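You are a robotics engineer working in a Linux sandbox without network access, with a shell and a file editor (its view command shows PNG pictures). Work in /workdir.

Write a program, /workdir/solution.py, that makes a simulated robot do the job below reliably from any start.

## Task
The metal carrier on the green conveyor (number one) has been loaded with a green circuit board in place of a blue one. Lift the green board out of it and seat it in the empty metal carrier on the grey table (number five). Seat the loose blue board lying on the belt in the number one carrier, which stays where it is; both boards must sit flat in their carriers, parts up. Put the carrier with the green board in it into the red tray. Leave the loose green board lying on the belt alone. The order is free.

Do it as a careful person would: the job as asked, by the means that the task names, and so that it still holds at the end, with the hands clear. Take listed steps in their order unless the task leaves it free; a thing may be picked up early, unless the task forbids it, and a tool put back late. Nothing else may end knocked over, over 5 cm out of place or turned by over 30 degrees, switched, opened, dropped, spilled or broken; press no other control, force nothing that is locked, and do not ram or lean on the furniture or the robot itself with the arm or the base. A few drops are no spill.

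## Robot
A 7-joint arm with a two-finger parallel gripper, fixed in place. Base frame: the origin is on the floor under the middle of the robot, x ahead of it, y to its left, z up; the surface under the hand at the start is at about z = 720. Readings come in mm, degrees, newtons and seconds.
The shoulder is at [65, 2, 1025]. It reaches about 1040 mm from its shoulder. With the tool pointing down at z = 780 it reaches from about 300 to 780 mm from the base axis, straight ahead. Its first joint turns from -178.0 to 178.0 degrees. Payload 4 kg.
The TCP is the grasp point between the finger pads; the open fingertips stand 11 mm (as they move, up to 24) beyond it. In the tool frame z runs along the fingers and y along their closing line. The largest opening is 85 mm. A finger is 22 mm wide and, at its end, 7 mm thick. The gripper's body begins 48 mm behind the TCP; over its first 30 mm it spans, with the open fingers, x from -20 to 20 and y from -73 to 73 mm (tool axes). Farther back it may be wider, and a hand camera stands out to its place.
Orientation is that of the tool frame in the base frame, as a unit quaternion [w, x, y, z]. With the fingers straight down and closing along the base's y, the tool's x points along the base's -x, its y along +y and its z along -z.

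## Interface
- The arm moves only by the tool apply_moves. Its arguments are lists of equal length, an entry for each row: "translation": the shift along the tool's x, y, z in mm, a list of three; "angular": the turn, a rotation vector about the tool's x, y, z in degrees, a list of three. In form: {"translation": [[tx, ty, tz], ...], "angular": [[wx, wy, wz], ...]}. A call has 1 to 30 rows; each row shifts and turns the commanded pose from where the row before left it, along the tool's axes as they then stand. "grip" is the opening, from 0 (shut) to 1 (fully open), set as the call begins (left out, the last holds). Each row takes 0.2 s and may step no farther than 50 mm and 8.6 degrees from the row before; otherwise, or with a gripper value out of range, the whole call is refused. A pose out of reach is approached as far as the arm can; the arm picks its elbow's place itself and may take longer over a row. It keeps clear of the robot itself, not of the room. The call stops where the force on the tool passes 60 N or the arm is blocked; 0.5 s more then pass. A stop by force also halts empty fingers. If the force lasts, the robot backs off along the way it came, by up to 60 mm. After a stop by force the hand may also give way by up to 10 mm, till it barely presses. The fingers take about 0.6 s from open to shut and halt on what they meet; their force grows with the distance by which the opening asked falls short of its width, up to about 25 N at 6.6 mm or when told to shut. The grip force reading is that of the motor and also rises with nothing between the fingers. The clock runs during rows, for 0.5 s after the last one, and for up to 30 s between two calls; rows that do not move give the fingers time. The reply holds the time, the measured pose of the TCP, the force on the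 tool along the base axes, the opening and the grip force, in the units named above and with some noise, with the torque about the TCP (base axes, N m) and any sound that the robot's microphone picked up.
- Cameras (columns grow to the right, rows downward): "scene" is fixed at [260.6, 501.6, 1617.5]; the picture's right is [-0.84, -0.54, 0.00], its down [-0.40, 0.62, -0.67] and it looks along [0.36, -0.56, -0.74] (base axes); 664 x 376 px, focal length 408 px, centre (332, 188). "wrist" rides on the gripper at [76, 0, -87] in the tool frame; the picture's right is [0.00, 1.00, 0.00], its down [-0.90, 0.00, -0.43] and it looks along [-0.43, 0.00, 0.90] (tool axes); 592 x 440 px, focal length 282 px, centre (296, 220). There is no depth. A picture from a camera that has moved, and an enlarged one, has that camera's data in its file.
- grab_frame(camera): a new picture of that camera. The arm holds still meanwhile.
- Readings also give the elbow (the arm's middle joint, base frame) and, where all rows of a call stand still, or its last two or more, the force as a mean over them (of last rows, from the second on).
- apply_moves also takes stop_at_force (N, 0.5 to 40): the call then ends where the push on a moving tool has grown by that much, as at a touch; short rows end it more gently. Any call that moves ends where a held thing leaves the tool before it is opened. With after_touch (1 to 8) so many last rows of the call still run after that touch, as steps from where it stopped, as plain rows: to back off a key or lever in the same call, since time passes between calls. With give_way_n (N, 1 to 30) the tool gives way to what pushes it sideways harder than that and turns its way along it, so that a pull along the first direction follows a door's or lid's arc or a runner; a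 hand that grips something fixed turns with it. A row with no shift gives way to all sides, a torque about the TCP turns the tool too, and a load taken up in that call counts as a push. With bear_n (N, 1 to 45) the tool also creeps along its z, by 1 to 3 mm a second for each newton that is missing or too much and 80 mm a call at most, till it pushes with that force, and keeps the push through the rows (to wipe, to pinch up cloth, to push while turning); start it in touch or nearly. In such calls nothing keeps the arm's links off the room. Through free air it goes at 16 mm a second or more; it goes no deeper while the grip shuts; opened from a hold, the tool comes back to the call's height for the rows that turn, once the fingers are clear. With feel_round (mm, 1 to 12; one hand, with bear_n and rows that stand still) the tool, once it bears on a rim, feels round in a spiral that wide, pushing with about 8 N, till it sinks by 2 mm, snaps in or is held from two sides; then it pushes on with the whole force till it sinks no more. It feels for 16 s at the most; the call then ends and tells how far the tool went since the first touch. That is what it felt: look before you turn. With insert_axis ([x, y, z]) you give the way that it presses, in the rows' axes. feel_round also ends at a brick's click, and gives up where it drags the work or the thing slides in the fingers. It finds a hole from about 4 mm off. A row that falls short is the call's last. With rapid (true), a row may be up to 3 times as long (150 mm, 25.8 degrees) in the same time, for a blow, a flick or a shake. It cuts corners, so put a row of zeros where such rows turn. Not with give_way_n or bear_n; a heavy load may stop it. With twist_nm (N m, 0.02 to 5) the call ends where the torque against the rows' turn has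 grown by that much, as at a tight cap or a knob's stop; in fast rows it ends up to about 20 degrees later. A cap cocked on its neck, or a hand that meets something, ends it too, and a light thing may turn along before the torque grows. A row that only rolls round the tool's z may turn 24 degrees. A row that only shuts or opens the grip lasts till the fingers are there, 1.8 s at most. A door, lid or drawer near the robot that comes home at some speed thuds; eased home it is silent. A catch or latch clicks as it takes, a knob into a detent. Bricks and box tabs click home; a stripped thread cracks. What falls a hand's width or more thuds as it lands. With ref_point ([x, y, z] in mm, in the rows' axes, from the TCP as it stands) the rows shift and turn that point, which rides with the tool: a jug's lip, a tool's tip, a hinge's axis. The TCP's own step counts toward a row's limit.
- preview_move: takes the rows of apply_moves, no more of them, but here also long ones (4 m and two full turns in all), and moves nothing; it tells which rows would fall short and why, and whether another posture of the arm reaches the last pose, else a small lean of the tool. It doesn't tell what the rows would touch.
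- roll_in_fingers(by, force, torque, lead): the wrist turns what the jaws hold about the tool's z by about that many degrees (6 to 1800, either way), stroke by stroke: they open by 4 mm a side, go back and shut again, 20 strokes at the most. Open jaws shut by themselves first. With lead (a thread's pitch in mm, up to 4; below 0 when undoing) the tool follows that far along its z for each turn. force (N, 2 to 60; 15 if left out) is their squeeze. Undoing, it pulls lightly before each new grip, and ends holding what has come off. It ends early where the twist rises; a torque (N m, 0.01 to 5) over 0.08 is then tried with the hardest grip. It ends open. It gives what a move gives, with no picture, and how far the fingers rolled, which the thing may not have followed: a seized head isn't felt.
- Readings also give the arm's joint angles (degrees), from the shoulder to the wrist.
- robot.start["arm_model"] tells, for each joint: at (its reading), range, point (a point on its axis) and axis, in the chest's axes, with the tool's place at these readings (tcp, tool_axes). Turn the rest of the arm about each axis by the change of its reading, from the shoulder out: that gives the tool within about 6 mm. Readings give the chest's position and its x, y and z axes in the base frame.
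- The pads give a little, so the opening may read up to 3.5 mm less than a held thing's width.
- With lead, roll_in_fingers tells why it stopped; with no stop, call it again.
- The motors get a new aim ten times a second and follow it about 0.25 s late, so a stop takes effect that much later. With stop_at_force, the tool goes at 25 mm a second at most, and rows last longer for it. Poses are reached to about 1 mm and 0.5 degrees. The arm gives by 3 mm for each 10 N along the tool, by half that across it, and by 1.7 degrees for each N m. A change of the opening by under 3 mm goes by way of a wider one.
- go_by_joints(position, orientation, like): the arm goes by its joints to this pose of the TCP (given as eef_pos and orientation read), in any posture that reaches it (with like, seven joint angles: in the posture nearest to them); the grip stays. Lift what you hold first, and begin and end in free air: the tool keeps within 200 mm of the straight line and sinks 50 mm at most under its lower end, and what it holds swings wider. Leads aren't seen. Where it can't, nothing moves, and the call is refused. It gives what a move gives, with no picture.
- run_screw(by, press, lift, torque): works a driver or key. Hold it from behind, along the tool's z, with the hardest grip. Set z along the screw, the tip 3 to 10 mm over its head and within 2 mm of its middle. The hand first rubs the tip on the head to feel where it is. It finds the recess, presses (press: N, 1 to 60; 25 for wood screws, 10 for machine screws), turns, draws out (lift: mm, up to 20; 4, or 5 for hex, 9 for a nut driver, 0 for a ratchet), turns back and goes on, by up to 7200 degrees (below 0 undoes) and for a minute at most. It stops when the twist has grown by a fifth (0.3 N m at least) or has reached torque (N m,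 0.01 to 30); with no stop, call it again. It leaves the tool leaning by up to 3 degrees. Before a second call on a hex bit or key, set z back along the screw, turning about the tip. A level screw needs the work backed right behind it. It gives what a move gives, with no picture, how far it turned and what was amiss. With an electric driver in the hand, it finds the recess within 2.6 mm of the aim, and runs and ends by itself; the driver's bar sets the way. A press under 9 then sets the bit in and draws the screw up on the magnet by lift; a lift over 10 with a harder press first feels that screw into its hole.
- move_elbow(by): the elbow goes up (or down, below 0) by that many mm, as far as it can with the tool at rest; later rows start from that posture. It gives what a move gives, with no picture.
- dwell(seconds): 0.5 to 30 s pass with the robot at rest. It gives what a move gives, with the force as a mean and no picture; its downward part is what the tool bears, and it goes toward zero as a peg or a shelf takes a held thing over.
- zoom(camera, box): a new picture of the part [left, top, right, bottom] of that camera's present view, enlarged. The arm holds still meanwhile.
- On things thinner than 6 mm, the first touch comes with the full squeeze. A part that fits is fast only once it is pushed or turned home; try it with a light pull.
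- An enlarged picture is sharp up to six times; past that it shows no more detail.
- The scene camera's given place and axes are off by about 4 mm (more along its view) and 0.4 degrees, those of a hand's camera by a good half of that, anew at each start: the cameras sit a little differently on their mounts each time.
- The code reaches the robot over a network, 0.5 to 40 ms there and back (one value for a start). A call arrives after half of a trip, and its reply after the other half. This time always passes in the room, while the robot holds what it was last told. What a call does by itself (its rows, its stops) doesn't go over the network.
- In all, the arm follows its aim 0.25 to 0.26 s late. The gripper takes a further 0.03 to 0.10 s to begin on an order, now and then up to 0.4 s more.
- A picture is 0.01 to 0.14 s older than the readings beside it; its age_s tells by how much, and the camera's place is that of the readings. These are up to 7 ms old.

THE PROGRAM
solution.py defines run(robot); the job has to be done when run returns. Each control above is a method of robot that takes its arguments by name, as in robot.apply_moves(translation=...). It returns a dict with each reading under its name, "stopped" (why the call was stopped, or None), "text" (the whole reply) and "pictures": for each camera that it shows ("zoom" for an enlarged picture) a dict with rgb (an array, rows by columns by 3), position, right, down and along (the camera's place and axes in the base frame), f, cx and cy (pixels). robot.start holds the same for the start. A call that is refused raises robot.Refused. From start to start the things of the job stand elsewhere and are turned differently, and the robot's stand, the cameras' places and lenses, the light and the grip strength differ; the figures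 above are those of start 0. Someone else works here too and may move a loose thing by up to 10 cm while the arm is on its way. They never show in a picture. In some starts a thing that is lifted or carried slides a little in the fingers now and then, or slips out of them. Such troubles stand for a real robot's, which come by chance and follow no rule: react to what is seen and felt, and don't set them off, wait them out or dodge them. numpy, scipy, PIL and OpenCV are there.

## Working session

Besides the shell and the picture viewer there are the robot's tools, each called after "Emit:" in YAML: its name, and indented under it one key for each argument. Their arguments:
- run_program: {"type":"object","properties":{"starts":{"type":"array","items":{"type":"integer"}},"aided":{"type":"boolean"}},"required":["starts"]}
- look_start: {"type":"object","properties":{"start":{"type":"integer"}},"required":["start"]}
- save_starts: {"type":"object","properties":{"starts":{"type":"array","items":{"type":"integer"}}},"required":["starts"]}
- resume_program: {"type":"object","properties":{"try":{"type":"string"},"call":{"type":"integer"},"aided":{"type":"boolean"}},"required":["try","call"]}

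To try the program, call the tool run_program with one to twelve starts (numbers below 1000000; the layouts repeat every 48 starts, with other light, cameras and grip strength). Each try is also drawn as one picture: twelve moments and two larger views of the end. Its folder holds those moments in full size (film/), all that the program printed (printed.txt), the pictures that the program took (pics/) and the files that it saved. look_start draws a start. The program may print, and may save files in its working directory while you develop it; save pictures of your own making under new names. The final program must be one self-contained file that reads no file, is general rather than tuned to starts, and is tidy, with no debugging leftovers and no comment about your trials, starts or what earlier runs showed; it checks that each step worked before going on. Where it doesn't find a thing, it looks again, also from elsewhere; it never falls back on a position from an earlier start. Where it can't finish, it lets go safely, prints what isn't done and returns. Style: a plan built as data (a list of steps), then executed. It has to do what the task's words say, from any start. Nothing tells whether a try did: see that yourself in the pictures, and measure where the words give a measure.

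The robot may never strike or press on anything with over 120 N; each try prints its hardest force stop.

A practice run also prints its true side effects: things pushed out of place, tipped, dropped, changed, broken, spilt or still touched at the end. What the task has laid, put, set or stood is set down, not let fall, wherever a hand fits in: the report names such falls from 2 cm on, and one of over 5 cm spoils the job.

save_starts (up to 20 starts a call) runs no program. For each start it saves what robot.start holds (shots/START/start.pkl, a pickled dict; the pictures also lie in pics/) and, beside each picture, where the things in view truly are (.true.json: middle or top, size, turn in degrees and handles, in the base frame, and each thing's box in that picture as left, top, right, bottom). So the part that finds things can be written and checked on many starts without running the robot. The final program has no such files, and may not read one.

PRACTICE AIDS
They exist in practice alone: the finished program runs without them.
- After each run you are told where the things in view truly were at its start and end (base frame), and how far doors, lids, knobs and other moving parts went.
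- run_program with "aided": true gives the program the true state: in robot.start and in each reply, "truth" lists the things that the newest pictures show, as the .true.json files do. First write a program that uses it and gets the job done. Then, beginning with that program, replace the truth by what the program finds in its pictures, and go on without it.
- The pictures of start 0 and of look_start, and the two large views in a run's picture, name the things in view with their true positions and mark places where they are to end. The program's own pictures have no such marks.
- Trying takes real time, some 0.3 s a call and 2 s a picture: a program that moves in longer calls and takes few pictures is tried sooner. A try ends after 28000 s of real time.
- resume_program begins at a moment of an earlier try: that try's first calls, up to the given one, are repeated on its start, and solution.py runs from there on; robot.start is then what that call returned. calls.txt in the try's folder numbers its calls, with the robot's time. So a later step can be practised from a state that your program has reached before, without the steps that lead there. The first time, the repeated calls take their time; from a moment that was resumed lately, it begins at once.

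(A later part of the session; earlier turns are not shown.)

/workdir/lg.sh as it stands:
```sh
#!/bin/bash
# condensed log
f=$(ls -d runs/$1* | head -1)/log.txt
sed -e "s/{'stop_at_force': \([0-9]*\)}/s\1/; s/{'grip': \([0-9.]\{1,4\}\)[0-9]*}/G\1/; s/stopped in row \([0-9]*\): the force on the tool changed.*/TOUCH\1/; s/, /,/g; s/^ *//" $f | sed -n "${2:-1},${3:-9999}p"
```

Emit:
run_program:
  starts: [81,82,83,84,85,96,97,98,99,100,101,102]

```text
start 81: the program ran to its end; ended at 338 s after 134 calls; force stops 0; side effects: none; picture: runs/029_start81/film.png
truly, at the start (base frame, mm): circuit board middle [853.0, -265.0, 878.0], turned -90.0 degrees; seat of the number five carrier top [467.0, 115.0, 743.0], turned -86.0 degrees; circuit board middle [884.0, 119.0, 857.0], turned 90.0 degrees; seat of the number one carrier top [853.0, -265.0, 873.0], turned -90.0 degrees; number five board carrier middle [467.0, 115.0, 733.0], turned -86.0 degrees; reject tray top [504.0, -167.0, 723.0], turned -76.0 degrees; black stop button middle [500.0, 230.0, 779.0], slid to -0.0 (shut 0.0, open 5.0); left switch lead middle [674.0, 167.0, 853.0]; left second amplifier lead middle [691.0, 33.0, 846.0]; red emergency stop middle [595.0, 235.0, 799.0], slid to 0.0 (shut 0.0, open 8.0); green start button middle [500.0, 290.0, 779.0], slid to -0.0 (shut 0.0, open 5.0); left fibre loop middle [689.0, 111.0, 830.0]; left cylinder cable middle [682.0, 209.0, 851.0]
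truly, at the end (base frame, mm): circuit board middle [505.0, -168.0, 752.0], turned -176.0 degrees; seat of the number five carrier top [505.0, -169.0, 747.0], turned -176.0 degrees; circuit board middle [851.0, -266.0, 878.0], turned 90.0 degrees; seat of the number one carrier top [852.0, -267.0, 873.0], turned -90.0 degrees; number five board carrier middle [505.0, -169.0, 737.0], turned -176.0 degrees; reject tray top [504.0, -167.0, 723.0], turned -76.0 degrees; number one board carrier middle [852.0, -267.0, 863.0], turned -90.0 degrees; right near clamp jaw middle [739.0, -315.0, 870.0], slid to 0.3 (shut 0.0, open 60.0); right cylinder cable middle [682.0, -291.0, 851.0]; right switch lead middle [674.0, -333.0, 853.0]; right amplifier lead middle [686.0, -157.0, 814.0]; right far clamp jaw middle [938.0, -472.0, 870.0], slid to 0.0 (shut 0.0, open 55.0); right second amplifier lead middle [692.0, -484.0, 822.0]; left far clamp jaw middle [938.0, 28.0, 870.0], slid to 0.0 (shut 0.0, open 55.0); left second amplifier lead middle [691.0, 33.0, 846.0]; circuit board middle [832.0, -592.0, 857.0], turned -82.0 degrees
truly, parts that move: black stop button slides from 0 (shut) to 5 (open) mm: -0 at the start, -0 to -0 on the way, -0 at the end; red emergency stop slides from 0 (shut) to 8 (open) mm: 0 at the start, 0 to 0 on the way, 0 at the end; green start button slides from 0 (shut) to 5 (open) mm: -0 at the start, -0 to -0 on the way, -0 at the end; station selector turns from 0 (shut) to 120 (open) degrees: 60 at the start, 60 to 60 on the way, 60 at the end; speed dial turns from 0 (shut) to 120 (open) degrees: 60 at the start, 60 to 60 on the way, 60 at the end; left near clamp jaw slides from 0 (shut) to 60 (open) mm: 0.3 at the start, 0.3 to 0.3 on the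 way, 0.3 at the end; right near clamp jaw slides from 0 (shut) to 60 (open) mm: 0.3 at the start, 0.3 to 0.3 on the way, 0.3 at the end; left far clamp jaw slides from 0 (shut) to 55 (open) mm: 0 at the start, 0 to 0 on the way, 0 at the end
  did not work: the green board slipped out of the fingers

start 82: the program ran to its end; ended at 378 s after 162 calls; force stops 0; side effects: none; picture: runs/029_start82/film.png
truly, at the start (base frame, mm): circuit board middle [903.0, 80.0, 878.0], turned -90.0 degrees; seat of the number five carrier top [583.0, 325.0, 743.0], turned -34.0 degrees; circuit board middle [849.0, 267.0, 857.0], turned -162.0 degrees; seat of the number one carrier top [903.0, 80.0, 873.0], turned -90.0 degrees; number five board carrier middle [583.0, 325.0, 733.0], turned -34.0 degrees; reject tray top [496.0, 36.0, 723.0], turned 77.0 degrees
truly, at the end (base frame, mm): circuit board middle [496.0, 37.0, 752.0], turned -23.0 degrees; seat of the number five carrier top [496.0, 36.0, 747.0], turned -23.0 degrees; circuit board middle [902.0, 78.0, 878.0], turned 89.0 degrees; seat of the number one carrier top [902.0, 77.0, 873.0], turned -91.0 degrees; number five board carrier middle [496.0, 36.0, 737.0], turned -23.0 degrees; reject tray top [496.0, 36.0, 723.0], turned 77.0 degrees; number one board carrier middle [902.0, 77.0, 863.0], turned -91.0 degrees; right near clamp jaw middle [789.0, -65.0, 870.0], slid to 0.3 (shut 0.0, open 60.0); right cylinder cable middle [732.0, -41.0, 851.0]; right amplifier lead middle [736.0, 93.0, 814.0]; right switch lead middle [724.0, -83.0, 853.0]; left far clamp jaw middle [989.0, 278.0, 870.0], slid to 0.0 (shut 0.0, open 55.0); left second amplifier lead middle [741.0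, 283.0, 846.0]; right far clamp jaw middle [988.0, -222.0, 870.0], slid to 0.0 (shut 0.0, open 55.0); circuit board middle [882.0, -247.0, 857.0], turned -82.0 degrees; left switch lead middle [724.0, 417.0, 853.0]
truly, parts that move: right near clamp jaw slides from 0 (shut) to 60 (open) mm: 0.3 at the start, 0.3 to 0.3 on the way, 0.3 at the end; left far clamp jaw slides from 0 (shut) to 55 (open) mm: 0 at the start, 0 to 0 on the way, 0 at the end; left near clamp jaw slides from 0 (shut) to 60 (open) mm: 0.3 at the start, 0.3 to 0.3 on the way, 0.3 at the end; right far clamp jaw slides from 0 (shut) to 55 (open) mm: 0 at the start, 0 to 0 on the way, 0 at the end; red emergency stop slides from 0 (shut) to 8 (open) mm: 0 at the start, 0 to 0 on the way, 0 at the end; black stop button slides from 0 (shut) to 5 (open) mm: -0 at the start, -0 to -0 on the way, -0 at the end; green start button slides from 0 (shut) to 5 (open) mm: -0 at the start, -0 to -0 on the way, -0 at the end; station selector turns from 0 (shut) to 120 (open) degrees: 60 at the start, 60 to 60 on the way, 60 at the end
  did not work: carrier five has moved
  did not work: the green board slipped out of the fingers
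  did not work: the blue board has moved

start 83: the program ran to its end; ended at 381 s after 176 calls; force stops 0; side effects: none; picture: runs/029_start83/film.png
truly, at the start (base frame, mm): circuit board middle [853.0, -87.0, 878.0], turned -90.0 degrees; seat of the number five carrier top [524.0, -74.0, 743.0], turned -38.0 degrees; circuit board middle [816.0, 185.0, 857.0], turned 7.0 degrees; seat of the number one carrier top [853.0, -87.0, 873.0], turned -90.0 degrees; number five board carrier middle [524.0, -74.0, 733.0], turned -38.0 degrees; reject tray top [491.0, -333.0, 723.0], turned -74.0 degrees; black stop button middle [500.0, 230.0, 779.0], slid to -0.0 (shut 0.0, open 5.0); green start button middle [500.0, 290.0, 779.0], slid to -0.0 (shut 0.0, open 5.0); station selector middle [500.0, 355.0, 784.0], turned to 60.0 degrees (shut 0.0, open 120.0); red emergency stop middle [595.0, 235.0, 799.0], slid to 0.0 (shut 0.0, open 8.0); left switch lead middle [674.0, 167.0, 853.0]; left cylinder cable middle [682.0, 209.0, 851.0]; speed dial middle [500.0, 425.0, 784.0], turned to 60.0 degrees (shut 0.0, open 120.0); left near clamp jaw middle [739.0, 185.0, 870.0], slid to 0.3 (shut 0.0, open 60.0); left fibre loop middle [689.0, 111.0, 830.0]; left amplifier lead middle [686.0, 343.0, 814.0]
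truly, at the end (base frame, mm): circuit board middle [492.0, -334.0, 752.0], turned -164.0 degrees; seat of the number five carrier top [491.0, -334.0, 747.0], turned -164.0 degrees; circuit board middle [853.0, -89.0, 878.0], turned 90.0 degrees; seat of the number one carrier top [853.0, -88.0, 873.0], turned -90.0 degrees; number five board carrier middle [491.0, -334.0, 737.0], turned -164.0 degrees; reject tray top [491.0, -333.0, 723.0], turned -74.0 degrees; number one board carrier middle [853.0, -88.0, 863.0], turned -90.0 degrees; left far clamp jaw middle [938.0, 28.0, 870.0], slid to 0.0 (shut 0.0, open 55.0); left second amplifier lead middle [691.0, 33.0, 846.0]; right amplifier lead middle [686.0, -157.0, 814.0]; right near clamp jaw middle [739.0, -315.0, 870.0], slid to 0.3 (shut 0.0, open 60.0); right cylinder cable middle [682.0, -291.0, 851.0]; left near clamp jaw middle [739.0, 185.0, 870.0], slid to 0.3 (shut 0.0, open 60.0); left switch lead middle [674.0, 167.0, 853.0]; right switch lead middle [674.0, -333.0, 853.0]; left cylinder cable middle [682.0, 209.0, 851.0]
truly, parts that move: black stop button slides from 0 (shut) to 5 (open) mm: -0 at the start, -0 to -0 on the way, -0 at the end; green start button slides from 0 (shut) to 5 (open) mm: -0 at the start, -0 to -0 on the way, -0 at the end; station selector turns from 0 (shut) to 120 (open) degrees: 60 at the start, 60 to 60 on the way, 60 at the end; red emergency stop slides from 0 (shut) to 8 (open) mm: 0 at the start, 0 to 0 on the way, 0 at the end; speed dial turns from 0 (shut) to 120 (open) degrees: 60 at the start, 60 to 60 on the way, 60 at the end; left near clamp jaw slides from 0 (shut) to 60 (open) mm: 0.3 at the start, 0.3 to 0.3 on the way, 0.3 at the end; right near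 clamp jaw slides from 0 (shut) to 60 (open) mm: 0.3 at the start, 0.3 to 0.3 on the way, 0.3 at the end; left far clamp jaw slides from 0 (shut) to 55 (open) mm: 0 at the start, 0 to 0 on the way, 0 at the end
  did not work: the blue board slipped out of the fingers
  did not work: the blue board cannot be made out

start 84: the program ran to its end; ended at 306 s after 133 calls; force stops 0; side effects: none; picture: runs/029_start84/film.png
truly, at the start (base frame, mm): circuit board middle [853.0, -35.0, 878.0], turned -90.0 degrees; seat of the number five carrier top [498.0, 62.0, 743.0], turned 40.0 degrees; circuit board middle [863.0, 245.0, 857.0], turned -152.0 degrees; seat of the number one carrier top [853.0, -35.0, 873.0], turned -90.0 degrees; number five board carrier middle [498.0, 62.0, 733.0], turned 40.0 degrees; reject tray top [511.0, -195.0, 723.0], turned -180.0 degrees; right switch lead middle [674.0, -183.0, 853.0]; reject tray middle [511.0, -195.0, 737.0], turned -180.0 degrees; right cylinder cable middle [682.0, -141.0, 851.0]; right fibre loop middle [690.0, -240.0, 829.0]; right second amplifier lead middle [692.0, -334.0, 822.0]
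truly, at the end (base frame, mm): circuit board middle [510.0, -195.0, 752.0], turned -80.0 degrees; seat of the number five carrier top [510.0, -195.0, 747.0], turned 100.0 degrees; circuit board middle [852.0, -36.0, 878.0], turned 90.0 degrees; seat of the number one carrier top [852.0, -37.0, 873.0], turned -90.0 degrees; number five board carrier middle [510.0, -195.0, 737.0], turned 100.0 degrees; reject tray top [511.0, -195.0, 723.0], turned -180.0 degrees; number one board carrier middle [852.0, -37.0, 863.0], turned -90.0 degrees; right near clamp jaw middle [739.0, -165.0, 870.0], slid to 0.3 (shut 0.0, open 60.0); right cylinder cable middle [682.0, -141.0, 851.0]; right amplifier lead middle [686.0, -7.0, 814.0]; right switch lead middle [674.0, -183.0, 853.0]; left far clamp jaw middle [939.0, 178.0, 870.0], slid to 0.0 (shut 0.0, open 55.0); right far clamp jaw middle [938.0, -322.0, 870.0], slid to 0.0 (shut 0.0, open 55.0); circuit board middle [832.0, -362.0, 857.0], turned -82.0 degrees; left near clamp jaw middle [739.0, 335.0, 870.0], slid to 0.3 (shut 0.0, open 60.0); left switch lead middle [674.0, 317.0, 853.0]
truly, parts that move: right near clamp jaw slides from 0 (shut) to 60 (open) mm: 0.3 at the start, 0.3 to 0.3 on the way, 0.3 at the end; left far clamp jaw slides from 0 (shut) to 55 (open) mm: 0 at the start, 0 to 0 on the way, 0 at the end; right far clamp jaw slides from 0 (shut) to 55 (open) mm: 0 at the start, 0 to 0 on the way, 0 at the end; left near clamp jaw slides from 0 (shut) to 60 (open) mm: 0.3 at the start, 0.3 to 0.3 on the way, 0.3 at the end; black stop button slides from 0 (shut) to 5 (open) mm: -0 at the start, -0 to -0 on the way, -0 at the end; red emergency stop slides from 0 (shut) to 8 (open) mm: 0 at the start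, 0 to 0 on the way, 0 at the end
  did not work: the blue board slipped out of the fingers

start 85: the program ran to its end; ended at 203 s after 104 calls; force stops 0; side effects: none; picture: runs/029_start85/film.png
truly, at the start (base frame, mm): circuit board middle [853.0, -171.0, 878.0], turned -90.0 degrees; seat of the number five carrier top [516.0, -186.0, 743.0], turned -145.0 degrees; circuit board middle [890.0, 80.0, 857.0], turned 51.0 degrees; seat of the number one carrier top [853.0, -171.0, 873.0], turned -90.0 degrees; number five board carrier middle [516.0, -186.0, 733.0], turned -145.0 degrees; reject tray top [471.0, -459.0, 723.0], turned -59.0 degrees; right cylinder cable middle [682.0, -391.0, 851.0]; right switch lead middle [674.0, -433.0, 853.0]; reject tray middle [471.0, -459.0, 737.0], turned -59.0 degrees; right near clamp jaw middle [739.0, -415.0, 870.0], slid to 0.3 (shut 0.0, open 60.0); right amplifier lead middle [686.0, -257.0, 814.0]; right fibre loop middle [690.0, -490.0, 829.0]
truly, at the end (base frame, mm): circuit board middle [472.0, -459.0, 752.0], turned -139.0 degrees; seat of the number five carrier top [472.0, -459.0, 747.0], turned -139.0 degrees; circuit board middle [852.0, -172.0, 878.0], turned 90.0 degrees; seat of the number one carrier top [852.0, -173.0, 873.0], turned -90.0 degrees; number five board carrier middle [472.0, -459.0, 737.0], turned -139.0 degrees; reject tray top [471.0, -459.0, 723.0], turned -59.0 degrees; number one board carrier middle [852.0, -173.0, 863.0], turned -90.0 degrees; left far clamp jaw middle [938.0, -72.0, 870.0], slid to 0.0 (shut 0.0, open 55.0); left second amplifier lead middle [691.0, -67.0, 846.0]; right amplifier lead middle [686.0, -257.0, 814.0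]; right near clamp jaw middle [739.0, -415.0, 870.0], slid to 0.3 (shut 0.0, open 60.0); left near clamp jaw middle [739.0, 85.0, 870.0], slid to 0.3 (shut 0.0, open 60.0); right cylinder cable middle [682.0, -391.0, 851.0]; left switch lead middle [674.0, 67.0, 853.0]; right switch lead middle [674.0, -433.0, 853.0]; left cylinder cable middle [682.0, 109.0, 851.0]
truly, parts that move: right near clamp jaw slides from 0 (shut) to 60 (open) mm: 0.3 at the start, 0.3 to 0.3 on the way, 0.3 at the end; black stop button slides from 0 (shut) to 5 (open) mm: -0 at the start, -0 to -0 on the way, -0 at the end; red emergency stop slides from 0 (shut) to 8 (open) mm: 0 at the start, 0 to 0 on the way, 0 at the end; left near clamp jaw slides from 0 (shut) to 60 (open) mm: 0.3 at the start, 0.3 to 0.3 on the way, 0.3 at the end; green start button slides from 0 (shut) to 5 (open) mm: -0 at the start, -0 to -0 on the way, -0 at the end; station selector turns from 0 (shut) to 120 (open) degrees: 60 at the start, 60 to 60 on the way, 60 at the end; left far clamp jaw slides from 0 (shut) to 55 (open) mm: 0 at the start, 0 to 0 on the way, 0 at the end; right far clamp jaw slides from 0 (shut) to 55 (open) mm: 0 at the start, 0 to 0 on the way, 0 at the end
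  did not work: carrier one has moved

start 96: the program ran to its end; ended at 258 s after 147 calls; force stops 0; side effects: none; picture: runs/029_start96/film.png
truly, at the start (base frame, mm): circuit board middle [853.0, -48.0, 878.0], turned -90.0 degrees; seat of the number five carrier top [541.0, 173.0, 743.0], turned -34.0 degrees; circuit board middle [805.0, 259.0, 857.0], turned 140.0 degrees; seat of the number one carrier top [853.0, -48.0, 873.0], turned -90.0 degrees; number five board carrier middle [541.0, 173.0, 733.0], turned -34.0 degrees; reject tray top [470.0, -133.0, 723.0], turned -85.0 degrees; black stop button middle [500.0, 480.0, 779.0], slid to -0.0 (shut 0.0, open 5.0); green start button middle [500.0, 540.0, 779.0], slid to -0.0 (shut 0.0, open 5.0); red emergency stop middle [595.0, 485.0, 799.0], slid to 0.0 (shut 0.0, open 8.0); left switch lead middle [674.0, 417.0, 853.0]
truly, at the end (base frame, mm): circuit board middle [469.0, -133.0, 752.0], turned 175.0 degrees; seat of the number five carrier top [469.0, -132.0, 747.0], turned 175.0 degrees; circuit board middle [852.0, -32.0, 878.0], turned 92.0 degrees; seat of the number one carrier top [852.0, -33.0, 873.0], turned -88.0 degrees; number five board carrier middle [469.0, -132.0, 737.0], turned 175.0 degrees; number one board carrier middle [852.0, -33.0, 863.0], turned -88.0 degrees; right near clamp jaw middle [739.0, -65.0, 870.0], slid to 0.3 (shut 0.0, open 60.0); right cylinder cable middle [682.0, -41.0, 851.0]; right switch lead middle [674.0, -83.0, 853.0]; right far clamp jaw middle [938.0, -222.0, 870.0], slid to 0.0 (shut 0.0, open 55.0); right amplifier lead middle [686.0, 93.0, 814.0]; circuit board middle [832.0, -375.0, 857.0], turned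 -82.0 degrees
truly, parts that move: black stop button slides from 0 (shut) to 5 (open) mm: -0 at the start, -0 to -0 on the way, -0 at the end; green start button slides from 0 (shut) to 5 (open) mm: -0 at the start, -0 to -0 on the way, -0 at the end; red emergency stop slides from 0 (shut) to 8 (open) mm: 0 at the start, 0 to 0 on the way, 0 at the end; right near clamp jaw slides from 0 (shut) to 60 (open) mm: 0.3 at the start, 0.3 to 0.3 on the way, 0.3 at the end; right far clamp jaw slides from 0 (shut) to 55 (open) mm: 0 at the start, 0 to 0 on the way, 0 at the end; left near clamp jaw slides from 0 (shut) to 60 (open) mm: 0.3 at the start, 0.3 to 0.3 on the way, 0.3 at the end; left far clamp jaw slides from 0 (shut) to 55 (open) mm: 0 at the start, 0 to 0 on the way, 0 at the end
  did not work: carrier five slipped out of the fingers
  did not work: the green board slipped out of the fingers

start 97: the program ran to its end; ended at 259 s after 122 calls; force stops 0; side effects: none; picture: runs/029_start97/film.png
truly, at the start (base frame, mm): circuit board middle [863.0, -36.0, 878.0], turned -91.0 degrees; seat of the number five carrier top [560.0, 144.0, 743.0], turned 111.0 degrees; circuit board middle [840.0, 316.0, 857.0], turned -64.0 degrees; seat of the number one carrier top [863.0, -36.0, 873.0], turned -91.0 degrees; number five board carrier middle [560.0, 144.0, 733.0], turned 111.0 degrees; reject tray top [501.0, -151.0, 723.0], turned 106.0 degrees; right cylinder cable middle [732.0, -91.0, 851.0]; right switch lead middle [724.0, -133.0, 853.0]; reject tray middle [501.0, -151.0, 737.0], turned 106.0 degrees; right amplifier lead middle [736.0, 43.0, 814.0]
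truly, at the end (base frame, mm): circuit board middle [502.0, -151.0, 752.0], turned -165.0 degrees; seat of the number five carrier top [502.0, -151.0, 747.0], turned 15.0 degrees; circuit board middle [863.0, -34.0, 878.0], turned -91.0 degrees; seat of the number one carrier top [863.0, -33.0, 873.0], turned -91.0 degrees; number five board carrier middle [502.0, -151.0, 737.0], turned 15.0 degrees; reject tray top [501.0, -151.0, 723.0], turned 106.0 degrees; number one board carrier middle [863.0, -33.0, 863.0], turned -91.0 degrees; right near clamp jaw middle [789.0, -115.0, 870.0], slid to 0.3 (shut 0.0, open 60.0); right cylinder cable middle [732.0, -91.0, 851.0]; right switch lead middle [724.0, -133.0, 853.0]; right amplifier lead middle [736.0, 43.0, 814.0]; right far clamp jaw middle [988.0, -272.0, 870.0], slid to 0.0 (shut 0.0, open 55.0); left second amplifier lead middle [741.0, 233.0, 846.0]; left far clamp jaw middle [988.0, 228.0, 870.0], slid to 0.0 (shut 0.0, open 55.0); left fibre loop middle [739.0, 311.0, 830.0]
truly, parts that move: right near clamp jaw slides from 0 (shut) to 60 (open) mm: 0.3 at the start, 0.3 to 0.3 on the way, 0.3 at the end; left near clamp jaw slides from 0 (shut) to 60 (open) mm: 0.3 at the start, 0.3 to 0.3 on the way, 0.3 at the end; left far clamp jaw slides from 0 (shut) to 55 (open) mm: 0 at the start, 0 to 0 on the way, 0 at the end; right far clamp jaw slides from 0 (shut) to 55 (open) mm: 0 at the start, 0 to 0 on the way, 0 at the end; red emergency stop slides from 0 (shut) to 8 (open) mm: 0 at the start, 0 to 0 on the way, 0 at the end; black stop button slides from 0 (shut) to 5 (open) mm: -0 at the start, -0 to -0 on the way, -0 at the end; green start button slides from 0 (shut) to 5 (open) mm: -0 at the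 start, -0 to -0 on the way, -0 at the end; station selector turns from 0 (shut) to 120 (open) degrees: 60 at the start, 60 to 60 on the way, 60 at the end

start 98: the program ran to its end; ended at 348 s after 140 calls; force stops 0; side effects: none; picture: runs/029_start98/film.png
truly, at the start (base frame, mm): circuit board middle [853.0, 42.0, 878.0], turned -90.0 degrees; seat of the number five carrier top [457.0, 80.0, 743.0], turned -53.0 degrees; circuit board middle [805.0, 357.0, 857.0], turned -161.0 degrees; seat of the number one carrier top [853.0, 42.0, 873.0], turned -90.0 degrees; number five board carrier middle [457.0, 80.0, 733.0], turned -53.0 degrees; reject tray top [459.0, -132.0, 723.0], turned 111.0 degrees; right switch lead middle [674.0, -183.0, 853.0]
truly, at the end (base frame, mm): circuit board middle [458.0, -132.0, 752.0], turned -169.0 degrees; seat of the number five carrier top [458.0, -132.0, 747.0], turned -169.0 degrees; circuit board middle [852.0, 42.0, 878.0], turned 90.0 degrees; seat of the number one carrier top [852.0, 41.0, 873.0], turned -90.0 degrees; number five board carrier middle [458.0, -132.0, 737.0], turned -169.0 degrees; reject tray top [459.0, -132.0, 723.0], turned 111.0 degrees; number one board carrier middle [852.0, 41.0, 863.0], turned -90.0 degrees; left far clamp jaw middle [939.0, 178.0, 870.0], slid to 0.0 (shut 0.0, open 55.0); right amplifier lead middle [686.0, -7.0, 814.0]; right near clamp jaw middle [739.0, -165.0, 870.0], slid to 0.3 (shut 0.0, open 60.0); right cylinder cable middle [682.0, -141.0, 851.0]; right switch lead middle [674.0, -183.0, 853.0]; left near clamp jaw middle [739.0, 335.0, 870.0], slid to 0.3 (shut 0.0, open 60.0); circuit board middle [832.0, -285.0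, 857.0], turned -82.0 degrees; left cylinder cable middle [682.0, 359.0, 851.0]
truly, parts that move: right near clamp jaw slides from 0 (shut) to 60 (open) mm: 0.3 at the start, 0.3 to 0.3 on the way, 0.3 at the end; left far clamp jaw slides from 0 (shut) to 55 (open) mm: 0 at the start, 0 to 0 on the way, 0 at the end; left near clamp jaw slides from 0 (shut) to 60 (open) mm: 0.3 at the start, 0.3 to 0.3 on the way, 0.3 at the end; right far clamp jaw slides from 0 (shut) to 55 (open) mm: 0 at the start, 0 to 0 on the way, 0 at the end; red emergency stop slides from 0 (shut) to 8 (open) mm: 0 at the start, 0 to 0 on the way, 0 at the end; black stop button slides from 0 (shut) to 5 (open) mm: -0 at the start, -0 to -0 on the way, -0 at the end; green start button slides from 0 (shut) to 5 (open) mm: -0 at the start, -0 to -0 on the way, -0 at the end

start 99: the program ran to its end; ended at 293 s after 141 calls; force stops 0; side effects: none; picture: runs/029_start99/film.png
truly, at the start (base frame, mm): circuit board middle [853.0, -158.0, 878.0], turned -90.0 degrees; seat of the number five carrier top [474.0, -57.0, 743.0], turned 62.0 degrees; circuit board middle [879.0, 111.0, 857.0], turned -126.0 degrees; seat of the number one carrier top [853.0, -158.0, 873.0], turned -90.0 degrees; number five board carrier middle [474.0, -57.0, 733.0], turned 62.0 degrees; reject tray top [501.0, -303.0, 723.0], turned 73.0 degrees; green start button middle [500.0, 190.0, 779.0], slid to -0.0 (shut 0.0, open 5.0); black stop button middle [500.0, 130.0, 779.0], slid to -0.0 (shut 0.0, open 5.0); station selector middle [500.0, 255.0, 784.0], turned to 60.0 degrees (shut 0.0, open 120.0); speed dial middle [500.0, 325.0, 784.0], turned to 60.0 degrees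 (shut 0.0, open 120.0); red emergency stop middle [595.0, 135.0, 799.0], slid to 0.0 (shut 0.0, open 8.0); direction switch middle [500.0, 395.0, 784.0], turned to 90.0 degrees (shut 0.0, open 90.0); left cylinder cable middle [682.0, 109.0, 851.0]; left switch lead middle [674.0, 67.0, 853.0]
truly, at the end (base frame, mm): circuit board middle [501.0, -303.0, 752.0], turned 153.0 degrees; seat of the number five carrier top [501.0, -303.0, 747.0], turned -27.0 degrees; circuit board middle [852.0, -169.0, 878.0], turned -90.0 degrees; seat of the number one carrier top [851.0, -169.0, 873.0], turned -89.0 degrees; number five board carrier middle [501.0, -303.0, 737.0], turned -27.0 degrees; reject tray top [501.0, -303.0, 723.0], turned 73.0 degrees; number one board carrier middle [851.0, -169.0, 863.0], turned -89.0 degrees; left far clamp jaw middle [938.0, -72.0, 870.0], slid to 0.0 (shut 0.0, open 55.0); left second amplifier lead middle [691.0, -67.0, 846.0]; right amplifier lead middle [686.0, -257.0, 814.0]; right near clamp jaw middle [739.0, -415.0, 870.0], slid to 0.3 (shut 0.0, open 60.0); left near clamp jaw middle [739.0, 85.0, 870.0], slid to 0.3 (shut 0.0, open 60.0); right cylinder cable middle [682.0, -391.0, 851.0]; circuit board middle [832.0, -485.0, 857.0], turned -82.0 degrees; red emergency stop middle [595.0, 135.0, 799.0], slid to 0.0 (shut 0.0, open 8.0)
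truly, parts that move: green start button slides from 0 (shut) to 5 (open) mm: -0 at the start, -0 to -0 on the way, -0 at the end; black stop button slides from 0 (shut) to 5 (open) mm: -0 at the start, -0 to -0 on the way, -0 at the end; station selector turns from 0 (shut) to 120 (open) degrees: 60 at the start, 60 to 60 on the way, 60 at the end; speed dial turns from 0 (shut) to 120 (open) degrees: 60 at the start, 60 to 60 on the way, 60 at the end; red emergency stop slides from 0 (shut) to 8 (open) mm: 0 at the start, 0 to 0 on the way, 0 at the end; direction switch turns from 0 (shut) to 90 (open) degrees: 90 at the start, 90 to 90 on the way, 90 at the end; left near clamp jaw slides from 0 (shut) to 60 (open) mm: 0.3 at the start, 0.3 to 0.3 on the way, 0.3 at the end; left far clamp jaw slides from 0 (shut) to 55 (open) mm: 0 at the start, 0 to 0 on the way, 0 at the end
  did not work: the green board slipped out of the fingers

start 100: the program ran to its end; ended at 232 s after 124 calls; force stops 0; side effects: none; picture: runs/029_start100/film.png
truly, at the start (base frame, mm): circuit board middle [853.0, 70.0, 878.0], turned -90.0 degrees; seat of the number five carrier top [519.0, 169.0, 743.0], turned -32.0 degrees; circuit board middle [837.0, 334.0, 857.0], turned 151.0 degrees; seat of the number one carrier top [853.0, 70.0, 873.0], turned -90.0 degrees; number five board carrier middle [519.0, 169.0, 733.0], turned -32.0 degrees; reject tray top [452.0, -203.0, 723.0], turned -34.0 degrees; right cylinder cable middle [682.0, -91.0, 851.0]; right switch lead middle [674.0, -133.0, 853.0]
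truly, at the end (base frame, mm): circuit board middle [452.0, -204.0, 752.0], turned -114.0 degrees; seat of the number five carrier top [453.0, -204.0, 747.0], turned -114.0 degrees; circuit board middle [853.0, 70.0, 878.0], turned 90.0 degrees; seat of the number one carrier top [853.0, 70.0, 873.0], turned -90.0 degrees; number five board carrier middle [453.0, -204.0, 737.0], turned -114.0 degrees; reject tray top [452.0, -203.0, 723.0], turned -34.0 degrees; number one board carrier middle [853.0, 70.0, 863.0], turned -90.0 degrees; right amplifier lead middle [686.0, 43.0, 814.0]; right near clamp jaw middle [739.0, -115.0, 870.0], slid to 0.3 (shut 0.0, open 60.0); left far clamp jaw middle [939.0, 228.0, 870.0], slid to 0.0 (shut 0.0, open 55.0); right cylinder cable middle [682.0, -91.0, 851.0]; right switch lead middle [674.0, -133.0, 853.0]; left near clamp jaw middle [739.0, 385.0, 870.0], slid to 0.3 (shut 0.0, open 60.0); circuit board middle [832.0, -257.0, 857.0], turned -82.0 degrees; left cylinder cable middle [682.0, 409.0, 851.0]
truly, parts that move: right near clamp jaw slides from 0 (shut) to 60 (open) mm: 0.3 at the start, 0.3 to 0.3 on the way, 0.3 at the end; black stop button slides from 0 (shut) to 5 (open) mm: -0 at the start, -0 to -0 on the way, -0 at the end; left near clamp jaw slides from 0 (shut) to 60 (open) mm: 0.3 at the start, 0.3 to 0.3 on the way, 0.3 at the end; speed dial turns from 0 (shut) to 120 (open) degrees: 60 at the start, 60 to 60 on the way, 60 at the end; red emergency stop slides from 0 (shut) to 8 (open) mm: 0 at the start, 0 to 0 on the way, 0 at the end; green start button slides from 0 (shut) to 5 (open) mm: -0 at the start, -0 to -0 on the way, -0 at the end; station selector turns from 0 (shut) to 120 (open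) degrees: 60 at the start, 60 to 60 on the way, 60 at the end; left far clamp jaw slides from 0 (shut) to 55 (open) mm: 0 at the start, 0 to 0 on the way, 0 at the end
  did not work: not seen: the red tray
  did not work: carrier one has moved

start 101: the program ran to its end; ended at 536 s after 208 calls; force stops 0; side effects: none; picture: runs/029_start101/film.png
truly, at the start (base frame, mm): circuit board middle [853.0, -79.0, 878.0], turned -90.0 degrees; seat of the number five carrier top [461.0, -28.0, 743.0], turned 154.0 degrees; circuit board middle [845.0, 191.0, 857.0], turned -144.0 degrees; seat of the number one carrier top [853.0, -79.0, 873.0], turned -90.0 degrees; number five board carrier middle [461.0, -28.0, 733.0], turned 154.0 degrees; reject tray top [466.0, -312.0, 723.0], turned 1.0 degrees
truly, at the end (base frame, mm): circuit board middle [466.0, -312.0, 752.0], turned -99.0 degrees; circuit board middle [853.0, -80.0, 878.0], turned -90.0 degrees; seat of the number one carrier top [852.0, -81.0, 873.0], turned -90.0 degrees; number five board carrier middle [466.0, -312.0, 737.0], turned 81.0 degrees; number one board carrier middle [852.0, -81.0, 863.0], turned -90.0 degrees; left far clamp jaw middle [938.0, 28.0, 870.0], slid to 0.0 (shut 0.0, open 55.0); left second amplifier lead middle [691.0, 33.0, 846.0]; right amplifier lead middle [686.0, -157.0, 814.0]; right near clamp jaw middle [739.0, -315.0, 870.0], slid to 0.3 (shut 0.0, open 60.0); left near clamp jaw middle [739.0, 185.0, 870.0], slid to 0.3 (shut 0.0, open 60.0); left switch lead middle [674.0, 167.0, 853.0]; left cylinder cable middle [682.0, 209.0, 851.0]; circuit board middle [832.0, -406.0, 857.0], turned -82.0 degrees; right far clamp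 jaw middle [938.0, -472.0, 870.0], slid to 0.0 (shut 0.0, open 55.0); red emergency stop middle [595.0, 235.0, 799.0], slid to 0.0 (shut 0.0, open 8.0)
truly, parts that move: black stop button slides from 0 (shut) to 5 (open) mm: -0 at the start, -0 to -0 on the way, -0 at the end; red emergency stop slides from 0 (shut) to 8 (open) mm: 0 at the start, 0 to 0 on the way, 0 at the end; left near clamp jaw slides from 0 (shut) to 60 (open) mm: 0.3 at the start, 0.3 to 0.3 on the way, 0.3 at the end; green start button slides from 0 (shut) to 5 (open) mm: -0 at the start, -0 to -0 on the way, -0 at the end; right near clamp jaw slides from 0 (shut) to 60 (open) mm: 0.3 at the start, 0.3 to 0.3 on the way, 0.3 at the end; left far clamp jaw slides from 0 (shut) to 55 (open) mm: 0 at the start, 0 to 0 on the way, 0 at the end; right far clamp jaw slides from 0 (shut) to 55 (open) mm: 0 at the start, 0 to 0 on the way, 0 at the end; station selector turns from 0 (shut) to 120 (open) degrees: 60 at the start, 60 to 60 on the way, 60 at the end
  did not work: the green board slipped out of the fingers
  did not work: the blue board slipped out of the fingers
  did not work: the blue board slipped out of the fingers

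start 102: the program ran to its end; ended at 262 s after 123 calls; force stops 0; side effects: none; picture: runs/029_start102/film.png
truly, at the start (base frame, mm): circuit board middle [853.0, -154.0, 878.0], turned -90.0 degrees; seat of the number five carrier top [446.0, -5.0, 743.0], turned -66.0 degrees; circuit board middle [847.0, 253.0, 857.0], turned 149.0 degrees; seat of the number one carrier top [853.0, -154.0, 873.0], turned -90.0 degrees; number five board carrier middle [446.0, -5.0, 733.0], turned -66.0 degrees; reject tray top [476.0, -308.0, 723.0], turned 147.0 degrees; black stop button middle [500.0, 130.0, 779.0], slid to -0.0 (shut 0.0, open 5.0); green start button middle [500.0, 190.0, 779.0], slid to -0.0 (shut 0.0, open 5.0); red emergency stop middle [595.0, 135.0, 799.0], slid to 0.0 (shut 0.0, open 8.0); left switch lead middle [674.0, 67.0, 853.0]; left cylinder cable middle [682.0, 109.0, 851.0]; station selector middle [500.0, 255.0, 784.0], turned to 60.0 degrees (shut 0.0, open 120.0); left fibre loop middle [689.0, 11.0, 830.0]; left near clamp jaw middle [739.0, 85.0, 870.0], slid to 0.3 (shut 0.0, open 60.0); left second amplifier lead middle [691.0, -67.0, 846.0]; speed dial middle [500.0, 325.0, 784.0], turned to 60.0 degrees (shut 0.0, open 120.0)
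truly, at the end (base frame, mm): circuit board middle [475.0, -309.0, 752.0], turned -133.0 degrees; seat of the number five carrier top [476.0, -308.0, 747.0], turned -133.0 degrees; circuit board middle [853.0, -154.0, 878.0], turned 90.0 degrees; seat of the number one carrier top [853.0, -154.0, 873.0], turned -90.0 degrees; number five board carrier middle [476.0, -308.0, 737.0], turned -133.0 degrees; reject tray top [476.0, -308.0, 723.0], turned 147.0 degrees; number one board carrier middle [853.0, -154.0, 863.0], turned -90.0 degrees; left far clamp jaw middle [938.0, -72.0, 870.0], slid to 0.0 (shut 0.0, open 55.0); left second amplifier lead middle [691.0, -67.0, 846.0]; right amplifier lead middle [686.0, -257.0, 814.0]; left near clamp jaw middle [739.0, 85.0, 870.0], slid to 0.3 (shut 0.0, open 60.0); right near clamp jaw middle [739.0, -415.0, 870.0], slid to 0.3 (shut 0.0, open 60.0); right cylinder cable middle [682.0, -391.0, 851.0]; left cylinder cable middle [682.0, 109.0, 851.0]; right switch lead middle [674.0, -433.0, 853.0]; circuit board middle [832.0, -481.0, 857.0], turned -82.0 degrees
truly, parts that move: black stop button slides from 0 (shut) to 5 (open) mm: -0 at the start, -0 to -0 on the way, -0 at the end; green start button slides from 0 (shut) to 5 (open) mm: -0 at the start, -0 to -0 on the way, -0 at the end; red emergency stop slides from 0 (shut) to 8 (open) mm: 0 at the start, 0 to 0 on the way, 0 at the end; station selector turns from 0 (shut) to 120 (open) degrees: 60 at the start, 60 to 60 on the way, 60 at the end; left near clamp jaw slides from 0 (shut) to 60 (open) mm: 0.3 at the start, 0.3 to 0.3 on the way, 0.3 at the end; speed dial turns from 0 (shut) to 120 (open) degrees: 60 at the start, 60 to 60 on the way,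 60 at the end; right near clamp jaw slides from 0 (shut) to 60 (open) mm: 0.3 at the start, 0.3 to 0.3 on the way, 0.3 at the end; left far clamp jaw slides from 0 (shut) to 55 (open) mm: 0 at the start, 0 to 0 on the way, 0 at the end
```

```bash
cd /workdir && for s in 96 99 85 100; do echo "=== $s"; ./lg.sh 029_start$s | grep -v "^sweep\|^PRINT" | cut -c1-150 > /tmp/l$s.txt; grep -n "PICK green\|seat the blue\|8[45][0-9]\.[0-9] .* 8[45][0-9]\.[0-9] y" /tmp/l$s.txt | grep -v " board q0.[0-3]" | head -24; done
```

```text
=== 96
10:L4 board q0.70 (804.6 260.3 852.6 y140.1 t0.1) from (805.3 261.3 851.0 y139.1 t0.0) s3.0
47:PICK green w54 m1.00 at (852.6 -47.8 873.0 y-89.7 t0.0) tips 3.0 tool (850.9 -48.3 899.3 y-179.7 t25.0)
71:PICK green w54 m1.00 at (488.2 25.8 721.0 y-40.1 t0.0) tips 1.5 tool (487.5 24.1 745.8 y-130.1 t25.0)
130:seat the blue board in carrier one
135:L28 board q0.84 (804.5 259.0 851.2 y140.0 t0.0) from (804.7 261.4 851.0 y140.0 t0.0) s3.2
146:L29 carrier q0.83 (853.5 -47.8 850.3 y-89.7 t0.2) from (852.6 -47.8 850.0 y-89.7 t0.0) s3.0
153:L32 rim q0.98 (852.6 -48.4 850.0 y-89.6 t0.0) from (853.5 -48.0 850.0 y-89.7 t0.0) s2.8
163:L34 rim q0.94 (851.6 -33.3 850.0 y92.3 t0.0) from (851.2 -32.5 850.0 y92.3 t0.0) s2.9
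174:L39 rim q0.88 (852.0 -32.4 850.0 y92.3 t0.0) from (851.6 -31.6 850.0 y92.3 t0.0) s2.8
=== 99
10:L4 board q0.67 (831.8 -487.0 852.3 y-82.2 t0.1) from (833.1 -488.4 851.0 y-81.8 t0.0) s3.1
12:L5 board q0.68 (879.5 109.3 852.5 y-126.0 t0.1) from (880.9 109.2 851.0 y-125.5 t0.0) s2.8
52:PICK green w54 m1.00 at (853.0 -157.9 873.0 y-90.1 t0.0) tips 3.0 tool (851.3 -158.4 899.3 y179.9 t25.0)
74:PICK green w54 m0.95 at (474.4 -36.9 744.6 y-150.5 t3.3) tips 2.1 tool (472.8 -38.1 769.8 y119.5 t20.3)
134:seat the blue board in carrier one
139:L36 board q0.83 (879.2 111.0 851.5 y-125.9 t0.1) from (880.0 109.6 851.0 y-126.0 t0.0) s3.3
149:L37 carrier q0.83 (852.7 -157.6 849.8 y-90.2 t0.1) from (853.0 -157.9 850.0 y-90.1 t0.0) s3.0
156:L40 rim q0.97 (853.3 -157.8 850.0 y-90.2 t0.0) from (852.6 -157.6 850.0 y-90.2 t0.0) s2.8
165:L42 rim q0.96 (851.0 -168.9 850.0 y-89.7 t0.0) from (851.5 -168.6 850.0 y-89.6 t0.0) s2.9
176:L47 rim q0.90 (851.3 -169.0 850.0 y-89.6 t0.0) from (851.8 -168.7 850.0 y-89.6 t0.0) s2.7
=== 85
11:L4 board q0.73 (831.7 -500.1 849.5 y-81.9 t0.1) from (832.2 -499.1 851.0 y-81.8 t0.0) s3.1
13:L5 board q0.78 (889.6 78.1 849.5 y51.0 t0.1) from (888.7 78.3 851.0 y51.8 t0.0) s2.8
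22:PICK green w54 m1.00 at (852.7 -170.2 873.0 y-89.7 t0.0) tips 3.0 tool (850.9 -170.7 899.3 y-179.7 t25.0)
75:seat the blue board in carrier one
80:L21 board q0.84 (889.9 80.4 851.0 y51.0 t0.1) from (889.1 77.8 851.0 y51.0 t0.0) s3.3
88:L22 carrier q0.47 (853.2 -170.5 848.4 y-90.0 t1.5) from (852.7 -170.2 850.0 y-89.7 t0.0) s3.0
90:L23 carrier q0.88 (852.6 -170.5 849.5 y90.1 t0.1) from (851.9 -169.8 850.0 y90.0 t0.0) s3.1
92:L24 carrier q0.81 (852.6 -170.2 849.9 y90.1 t0.1) from (852.5 -170.3 850.0 y90.1 t0.0) s3.0
94:seat the blue board in carrier one
96:L25 carrier q0.83 (852.6 -170.7 849.6 y90.1 t0.1) from (852.6 -170.1 850.0 y90.1 t0.0) s3.0
103:L28 rim q0.98 (852.0 -171.0 850.0 y90.0 t0.0) from (852.5 -170.4 850.0 y90.1 t0.0) s2.8
112:L30 rim q1.00 (851.2 -172.6 850.0 y89.8 t0.0) from (851.2 -171.7 850.0 y89.8 t0.0) s2.9
123:L35 rim q0.97 (851.6 -172.4 850.0 y90.3 t0.0) from (851.7 -171.4 850.0 y90.3 t0.0) s2.7
=== 100
16:L6 board q0.76 (830.4 -256.4 856.8 y-82.1 t0.1) from (831.4 -261.9 851.0 y-81.8 t0.0) s3.1
18:L7 board q0.89 (835.9 334.7 856.4 y150.9 t0.3) from (836.6 334.8 851.0 y152.7 t0.0) s3.2
34:PICK green w54 m1.00 at (853.3 69.4 873.0 y-90.1 t0.0) tips 3.0 tool (851.6 68.9 899.3 y179.9 t25.0)
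91:seat the blue board in carrier one
96:L25 board q0.86 (837.5 333.4 851.4 y150.9 t0.2) from (836.6 335.0 851.0 y151.0 t0.0) s3.3
104:L26 carrier q0.46 (853.7 69.1 848.9 y-90.4 t1.4) from (853.3 69.4 850.0 y-90.1 t0.0) s2.9
106:L27 carrier q0.86 (853.2 69.2 850.1 y89.8 t0.1) from (853.2 69.1 850.0 y90.0 t0.0) s3.0
108:L28 carrier q0.84 (853.2 69.1 850.3 y89.9 t0.0) from (853.2 69.1 850.0 y89.9 t0.0) s2.9
110:seat the blue board in carrier one
112:L29 carrier q0.84 (853.1 69.5 850.2 y89.9 t0.0) from (853.3 68.9 850.0 y89.9 t0.0) s3.0
119:L32 rim q0.88 (853.5 69.8 850.0 y89.8 t0.0) from (853.2 69.3 850.0 y89.9 t0.0) s2.8
128:L34 rim q0.79 (852.9 69.3 850.0 y89.9 t0.0) from (852.8 69.5 850.0 y89.8 t0.0) s2.9
139:L39 rim q0.90 (853.3 69.5 850.0 y89.9 t0.0) from (853.1 69.7 850.0 y89.8 t0.0) s2.8
```

```bash
cd /workdir && sed -n 148,164p /tmp/l96.txt; echo; sed -n 151,166p /tmp/l99.txt; echo; sed -n 1,22p /tmp/l100.txt; ./lg.sh 029_start100 1 30 | grep "^sweep 160" | cut -c1-200
```

```text
L30 board q0.79 (854.5 -48.5 899.5 y90.3 t0.7) from (854.6 -48.5 898.7 y90.2 t0.1) s3.2
INHAND True [-0.07  0.11  0.75] [ 0.05 -0.56  0.1 ]
#128 t228 n7 s5 [863.3,-47.3,903.9] F[-0.3,-0.6,-1.1] g53.6 q[7,62,39,40,-42,61,20]  
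L31 board q0.83 (853.6 -48.2 879.7 y90.3 t0.3) from (853.5 -48.1 879.4 y90.3 t0.2) s3.5
INHAND True [-0.09 -0.06  0.3 ] [ 0.01 -0.1  -0.03]
L32 rim q0.98 (852.6 -48.4 850.0 y-89.6 t0.0) from (853.5 -48.0 850.0 y-89.7 t0.0) s2.8
#130 t229 n1 s5 [861.2,-47.9,902.4] F[0.3,-0.4,-0.2] g53.6 q[7,62,39,42,-42,60,20]  
#131 t229 n1 s5 [862.4,-46.9,902.4] F[-0.1,-0.1,-0.1] g53.6 q[7,62,39,41,-42,61,20]  
#132 t232 n16 s3 [862.2,-47.6,898.1] F[-0.5,-0.8,0.6] g53.6 q[8,63,41,42,-44,60,21] TOUCH12
#133 t234 n3 G0.66 [862.3,-47.6,898.1] F[0.1,0.7,-0.3] g57.1 q[8,63,41,42,-44,60,21]  
#134 t235 n3  [861.8,-48.0,902.3] F[0.4,-0.9,-1.1] g57.1 q[8,62,41,41,-44,61,21]  
#135 t236 n3 G0.79 [862.0,-46.3,903.6] F[-0.1,-0.1,0.1] g68.4 q[8,62,41,41,-44,61,20]  
#136 t239 n10  [862.3,-47.0,938.9] F[0.6,-0.6,0.2] g68.4 q[7,61,41,37,-43,66,18]  
#137 t240 n4  [822.0,-47.9,961.1] F[0.5,-0.4,-0.6] g68.4 q[11,53,41,52,-42,60,24]  
L33 board q0.35 (856.7 -37.6 873.9 y92.3 t2.2) from (852.6 -48.5 873.9 y90.3 t0.2) s3.2
L34 rim q0.94 (851.6 -33.3 850.0 y92.3 t0.0) from (851.2 -32.5 850.0 y92.3 t0.0) s2.9
inspect the work

L38 board q0.77 (852.9 -156.8 899.9 y-90.1 t0.2) from (852.8 -157.4 898.9 y-90.0 t0.2) s3.1
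INHAND True [-0.6   0.07  0.97] [-0.01 -0.44 -0.11]
#123 t262 n7 s5 [844.7,-158.5,902.3] F[0.8,-0.4,0.0] g53.6 q[-5,52,22,68,-54,31,52]  
L39 board q0.80 (852.8 -157.7 878.2 y-90.1 t0.3) from (852.3 -157.8 878.5 y-90.2 t0.2) s3.4
INHAND True [-0.05  0.48 -0.32] [-0.04 -0.07  0.1 ]
L40 rim q0.97 (853.3 -157.8 850.0 y-90.2 t0.0) from (852.6 -157.6 850.0 y-90.2 t0.0) s2.8
#125 t263 n1 s5 [845.2,-158.6,902.1] F[-0.2,0.4,-1.0] g53.6 q[-5,52,22,67,-54,32,52]  
#126 t266 n16 s3 [845.4,-158.0,897.7] F[0.2,1.4,1.2] g53.6 q[-5,53,21,67,-54,32,52] TOUCH13
#127 t268 n3 G0.66 [846.2,-158.6,897.7] F[1.1,0.5,-0.1] g57.2 q[-6,53,21,67,-54,31,53]  
#128 t269 n3  [846.5,-159.5,901.6] F[0.3,-0.3,-1.6] g57.2 q[-6,53,21,67,-54,31,52]  
#129 t270 n3 G0.79 [845.5,-159.9,901.7] F[0.0,-0.6,0.3] g68.0 q[-6,52,21,67,-54,31,53]  
#130 t273 n10  [846.1,-159.6,937.5] F[0.3,0.2,0.2] g68.7 q[-4,50,24,65,-51,36,48]  
#131 t275 n5  [823.4,-159.4,962.9] F[0.9,0.6,0.2] g68.7 q[-3,55,34,44,-39,64,30]  
L41 board q0.78 (851.5 -168.6 872.8 y-89.6 t0.1) from (853.4 -157.0 873.5 y-90.1 t0.3) s3.2
L42 rim q0.96 (851.0 -168.9 850.0 y-89.7 t0.0) from (851.5 -168.6 850.0 y-89.6 t0.0) s2.9
inspect the work

find the cell
ease the arm
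#1 t8 n0  [466.0,39.8,1070.5] F[0.3,-0.6,0.1] g85.2 q[52,14,58,92,-12,75,8]  
find the parts
#2 t10 n4  [482.5,40.0,1016.1] F[0.1,0.7,0.1] g85.2 q[47,19,55,98,-17,67,13]  
L1 carrier q0.86 (519.7 170.2 724.7 y-31.6 t0.0) from (519.4 172.7 720.0 y-31.2 t0.0) s2.8
L2 tray q0.49 (451.3 -207.9 720.0 y-34.1 t0.0) from (452.7 -205.1 720.0 y-31.8 t0.0) s1.8
#6 t14 n10  [483.5,239.6,1014.1] F[0.3,-0.1,0.1] g85.2 q[64,28,52,85,-21,72,-10]  
#8 t19 n19  [484.0,-161.7,1015.7] F[-0.7,0.1,0.3] g85.2 q[15,24,54,92,-23,71,44]  
L3 tray q0.54 (451.4 -204.1 720.0 y-34.1 t0.0) from (451.6 -201.7 720.0 y-31.8 t0.0) s1.8
#11 t23 n16  [387.8,139.2,1015.8] F[0.4,0.1,-1.3] g85.2 q[68,6,48,108,-3,63,-18]  
#13 t27 n13  [389.3,-110.8,1016.3] F[-0.7,-0.4,0.1] g85.2 q[42,6,69,110,-9,64,31]  
L4 tray q0.49 (453.9 -203.9 720.0 y-34.1 t0.0) from (452.1 -203.8 720.0 y-31.8 t0.0) s1.6
#16 t31 n19  [755.6,-10.1,1047.9] F[-0.5,-0.1,-0.2] g85.2 q[22,43,54,61,-43,67,24]  
L5 board q0.84 (851.8 70.8 877.9 y-90.1 t0.1) from (852.6 73.1 873.0 y-90.0 t0.0) s3.3
L6 board q0.76 (830.4 -256.4 856.8 y-82.1 t0.1) from (831.4 -261.9 851.0 y-81.8 t0.0) s3.1
#20 t62 n17  [749.5,335.2,1048.3] F[0.4,-0.4,0.0] g85.2 q[42,57,56,26,-39,82,-18]  
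L7 board q0.89 (835.9 334.7 856.4 y150.9 t0.3) from (836.6 334.8 851.0 y152.7 t0.0) s3.2
did not work: not seen: the red tray
find the parts
#23 t76 n19  [483.2,38.2,1015.3] F[0.3,-0.3,-0.2] g85.2 q[53,22,66,98,-22,69,18]  
L8 tray q0.49 (451.4 -208.0 720.0 y-34.1 t0.0) from (453.0 -205.3 720.0 y-31.8 t0.0) s1.8
sweep 160 720.0 ['0.79(452.7 -205.1 720.0 y-31.8 t0.0)','0.47(527.7 152.4 720.0 y0.0 t0.0)','0.45(527.7 89.9 720.0 y0.0 t0.0)']
sweep 160 720.0 ['0.46(528.8 186.8 720.0 y0.0 t0.0)','0.44(526.3 319.3 720.0 y0.0 t0.0)','0.42(528.8 136.8 720.0 y0.0 t0.0)']
sweep 160 720.0 ['0.85(451.6 -201.7 720.0 y-31.8 t0.0)','0.49(534.1 -276.7 720.0 y-90.0 t0.0)','0.43(479.1 -159.2 720.0 y68.8 t0.0)']
sweep 160 720.0 ['0.50(450.8 -196.1 720.0 y-26.5 t0.0)','0.35(500.8 136.4 720.0 y-90.0 t0.0)','0.35(498.3 201.4 720.0 y-90.0 t0.0)']
sweep 160 720.0 ['0.77(452.1 -203.8 720.0 y-31.8 t0.0)','0.40(479.6 -161.3 720.0 y-31.8 t0.0)','0.40(409.6 -173.8 720.0 y-31.8 t0.0)']
```

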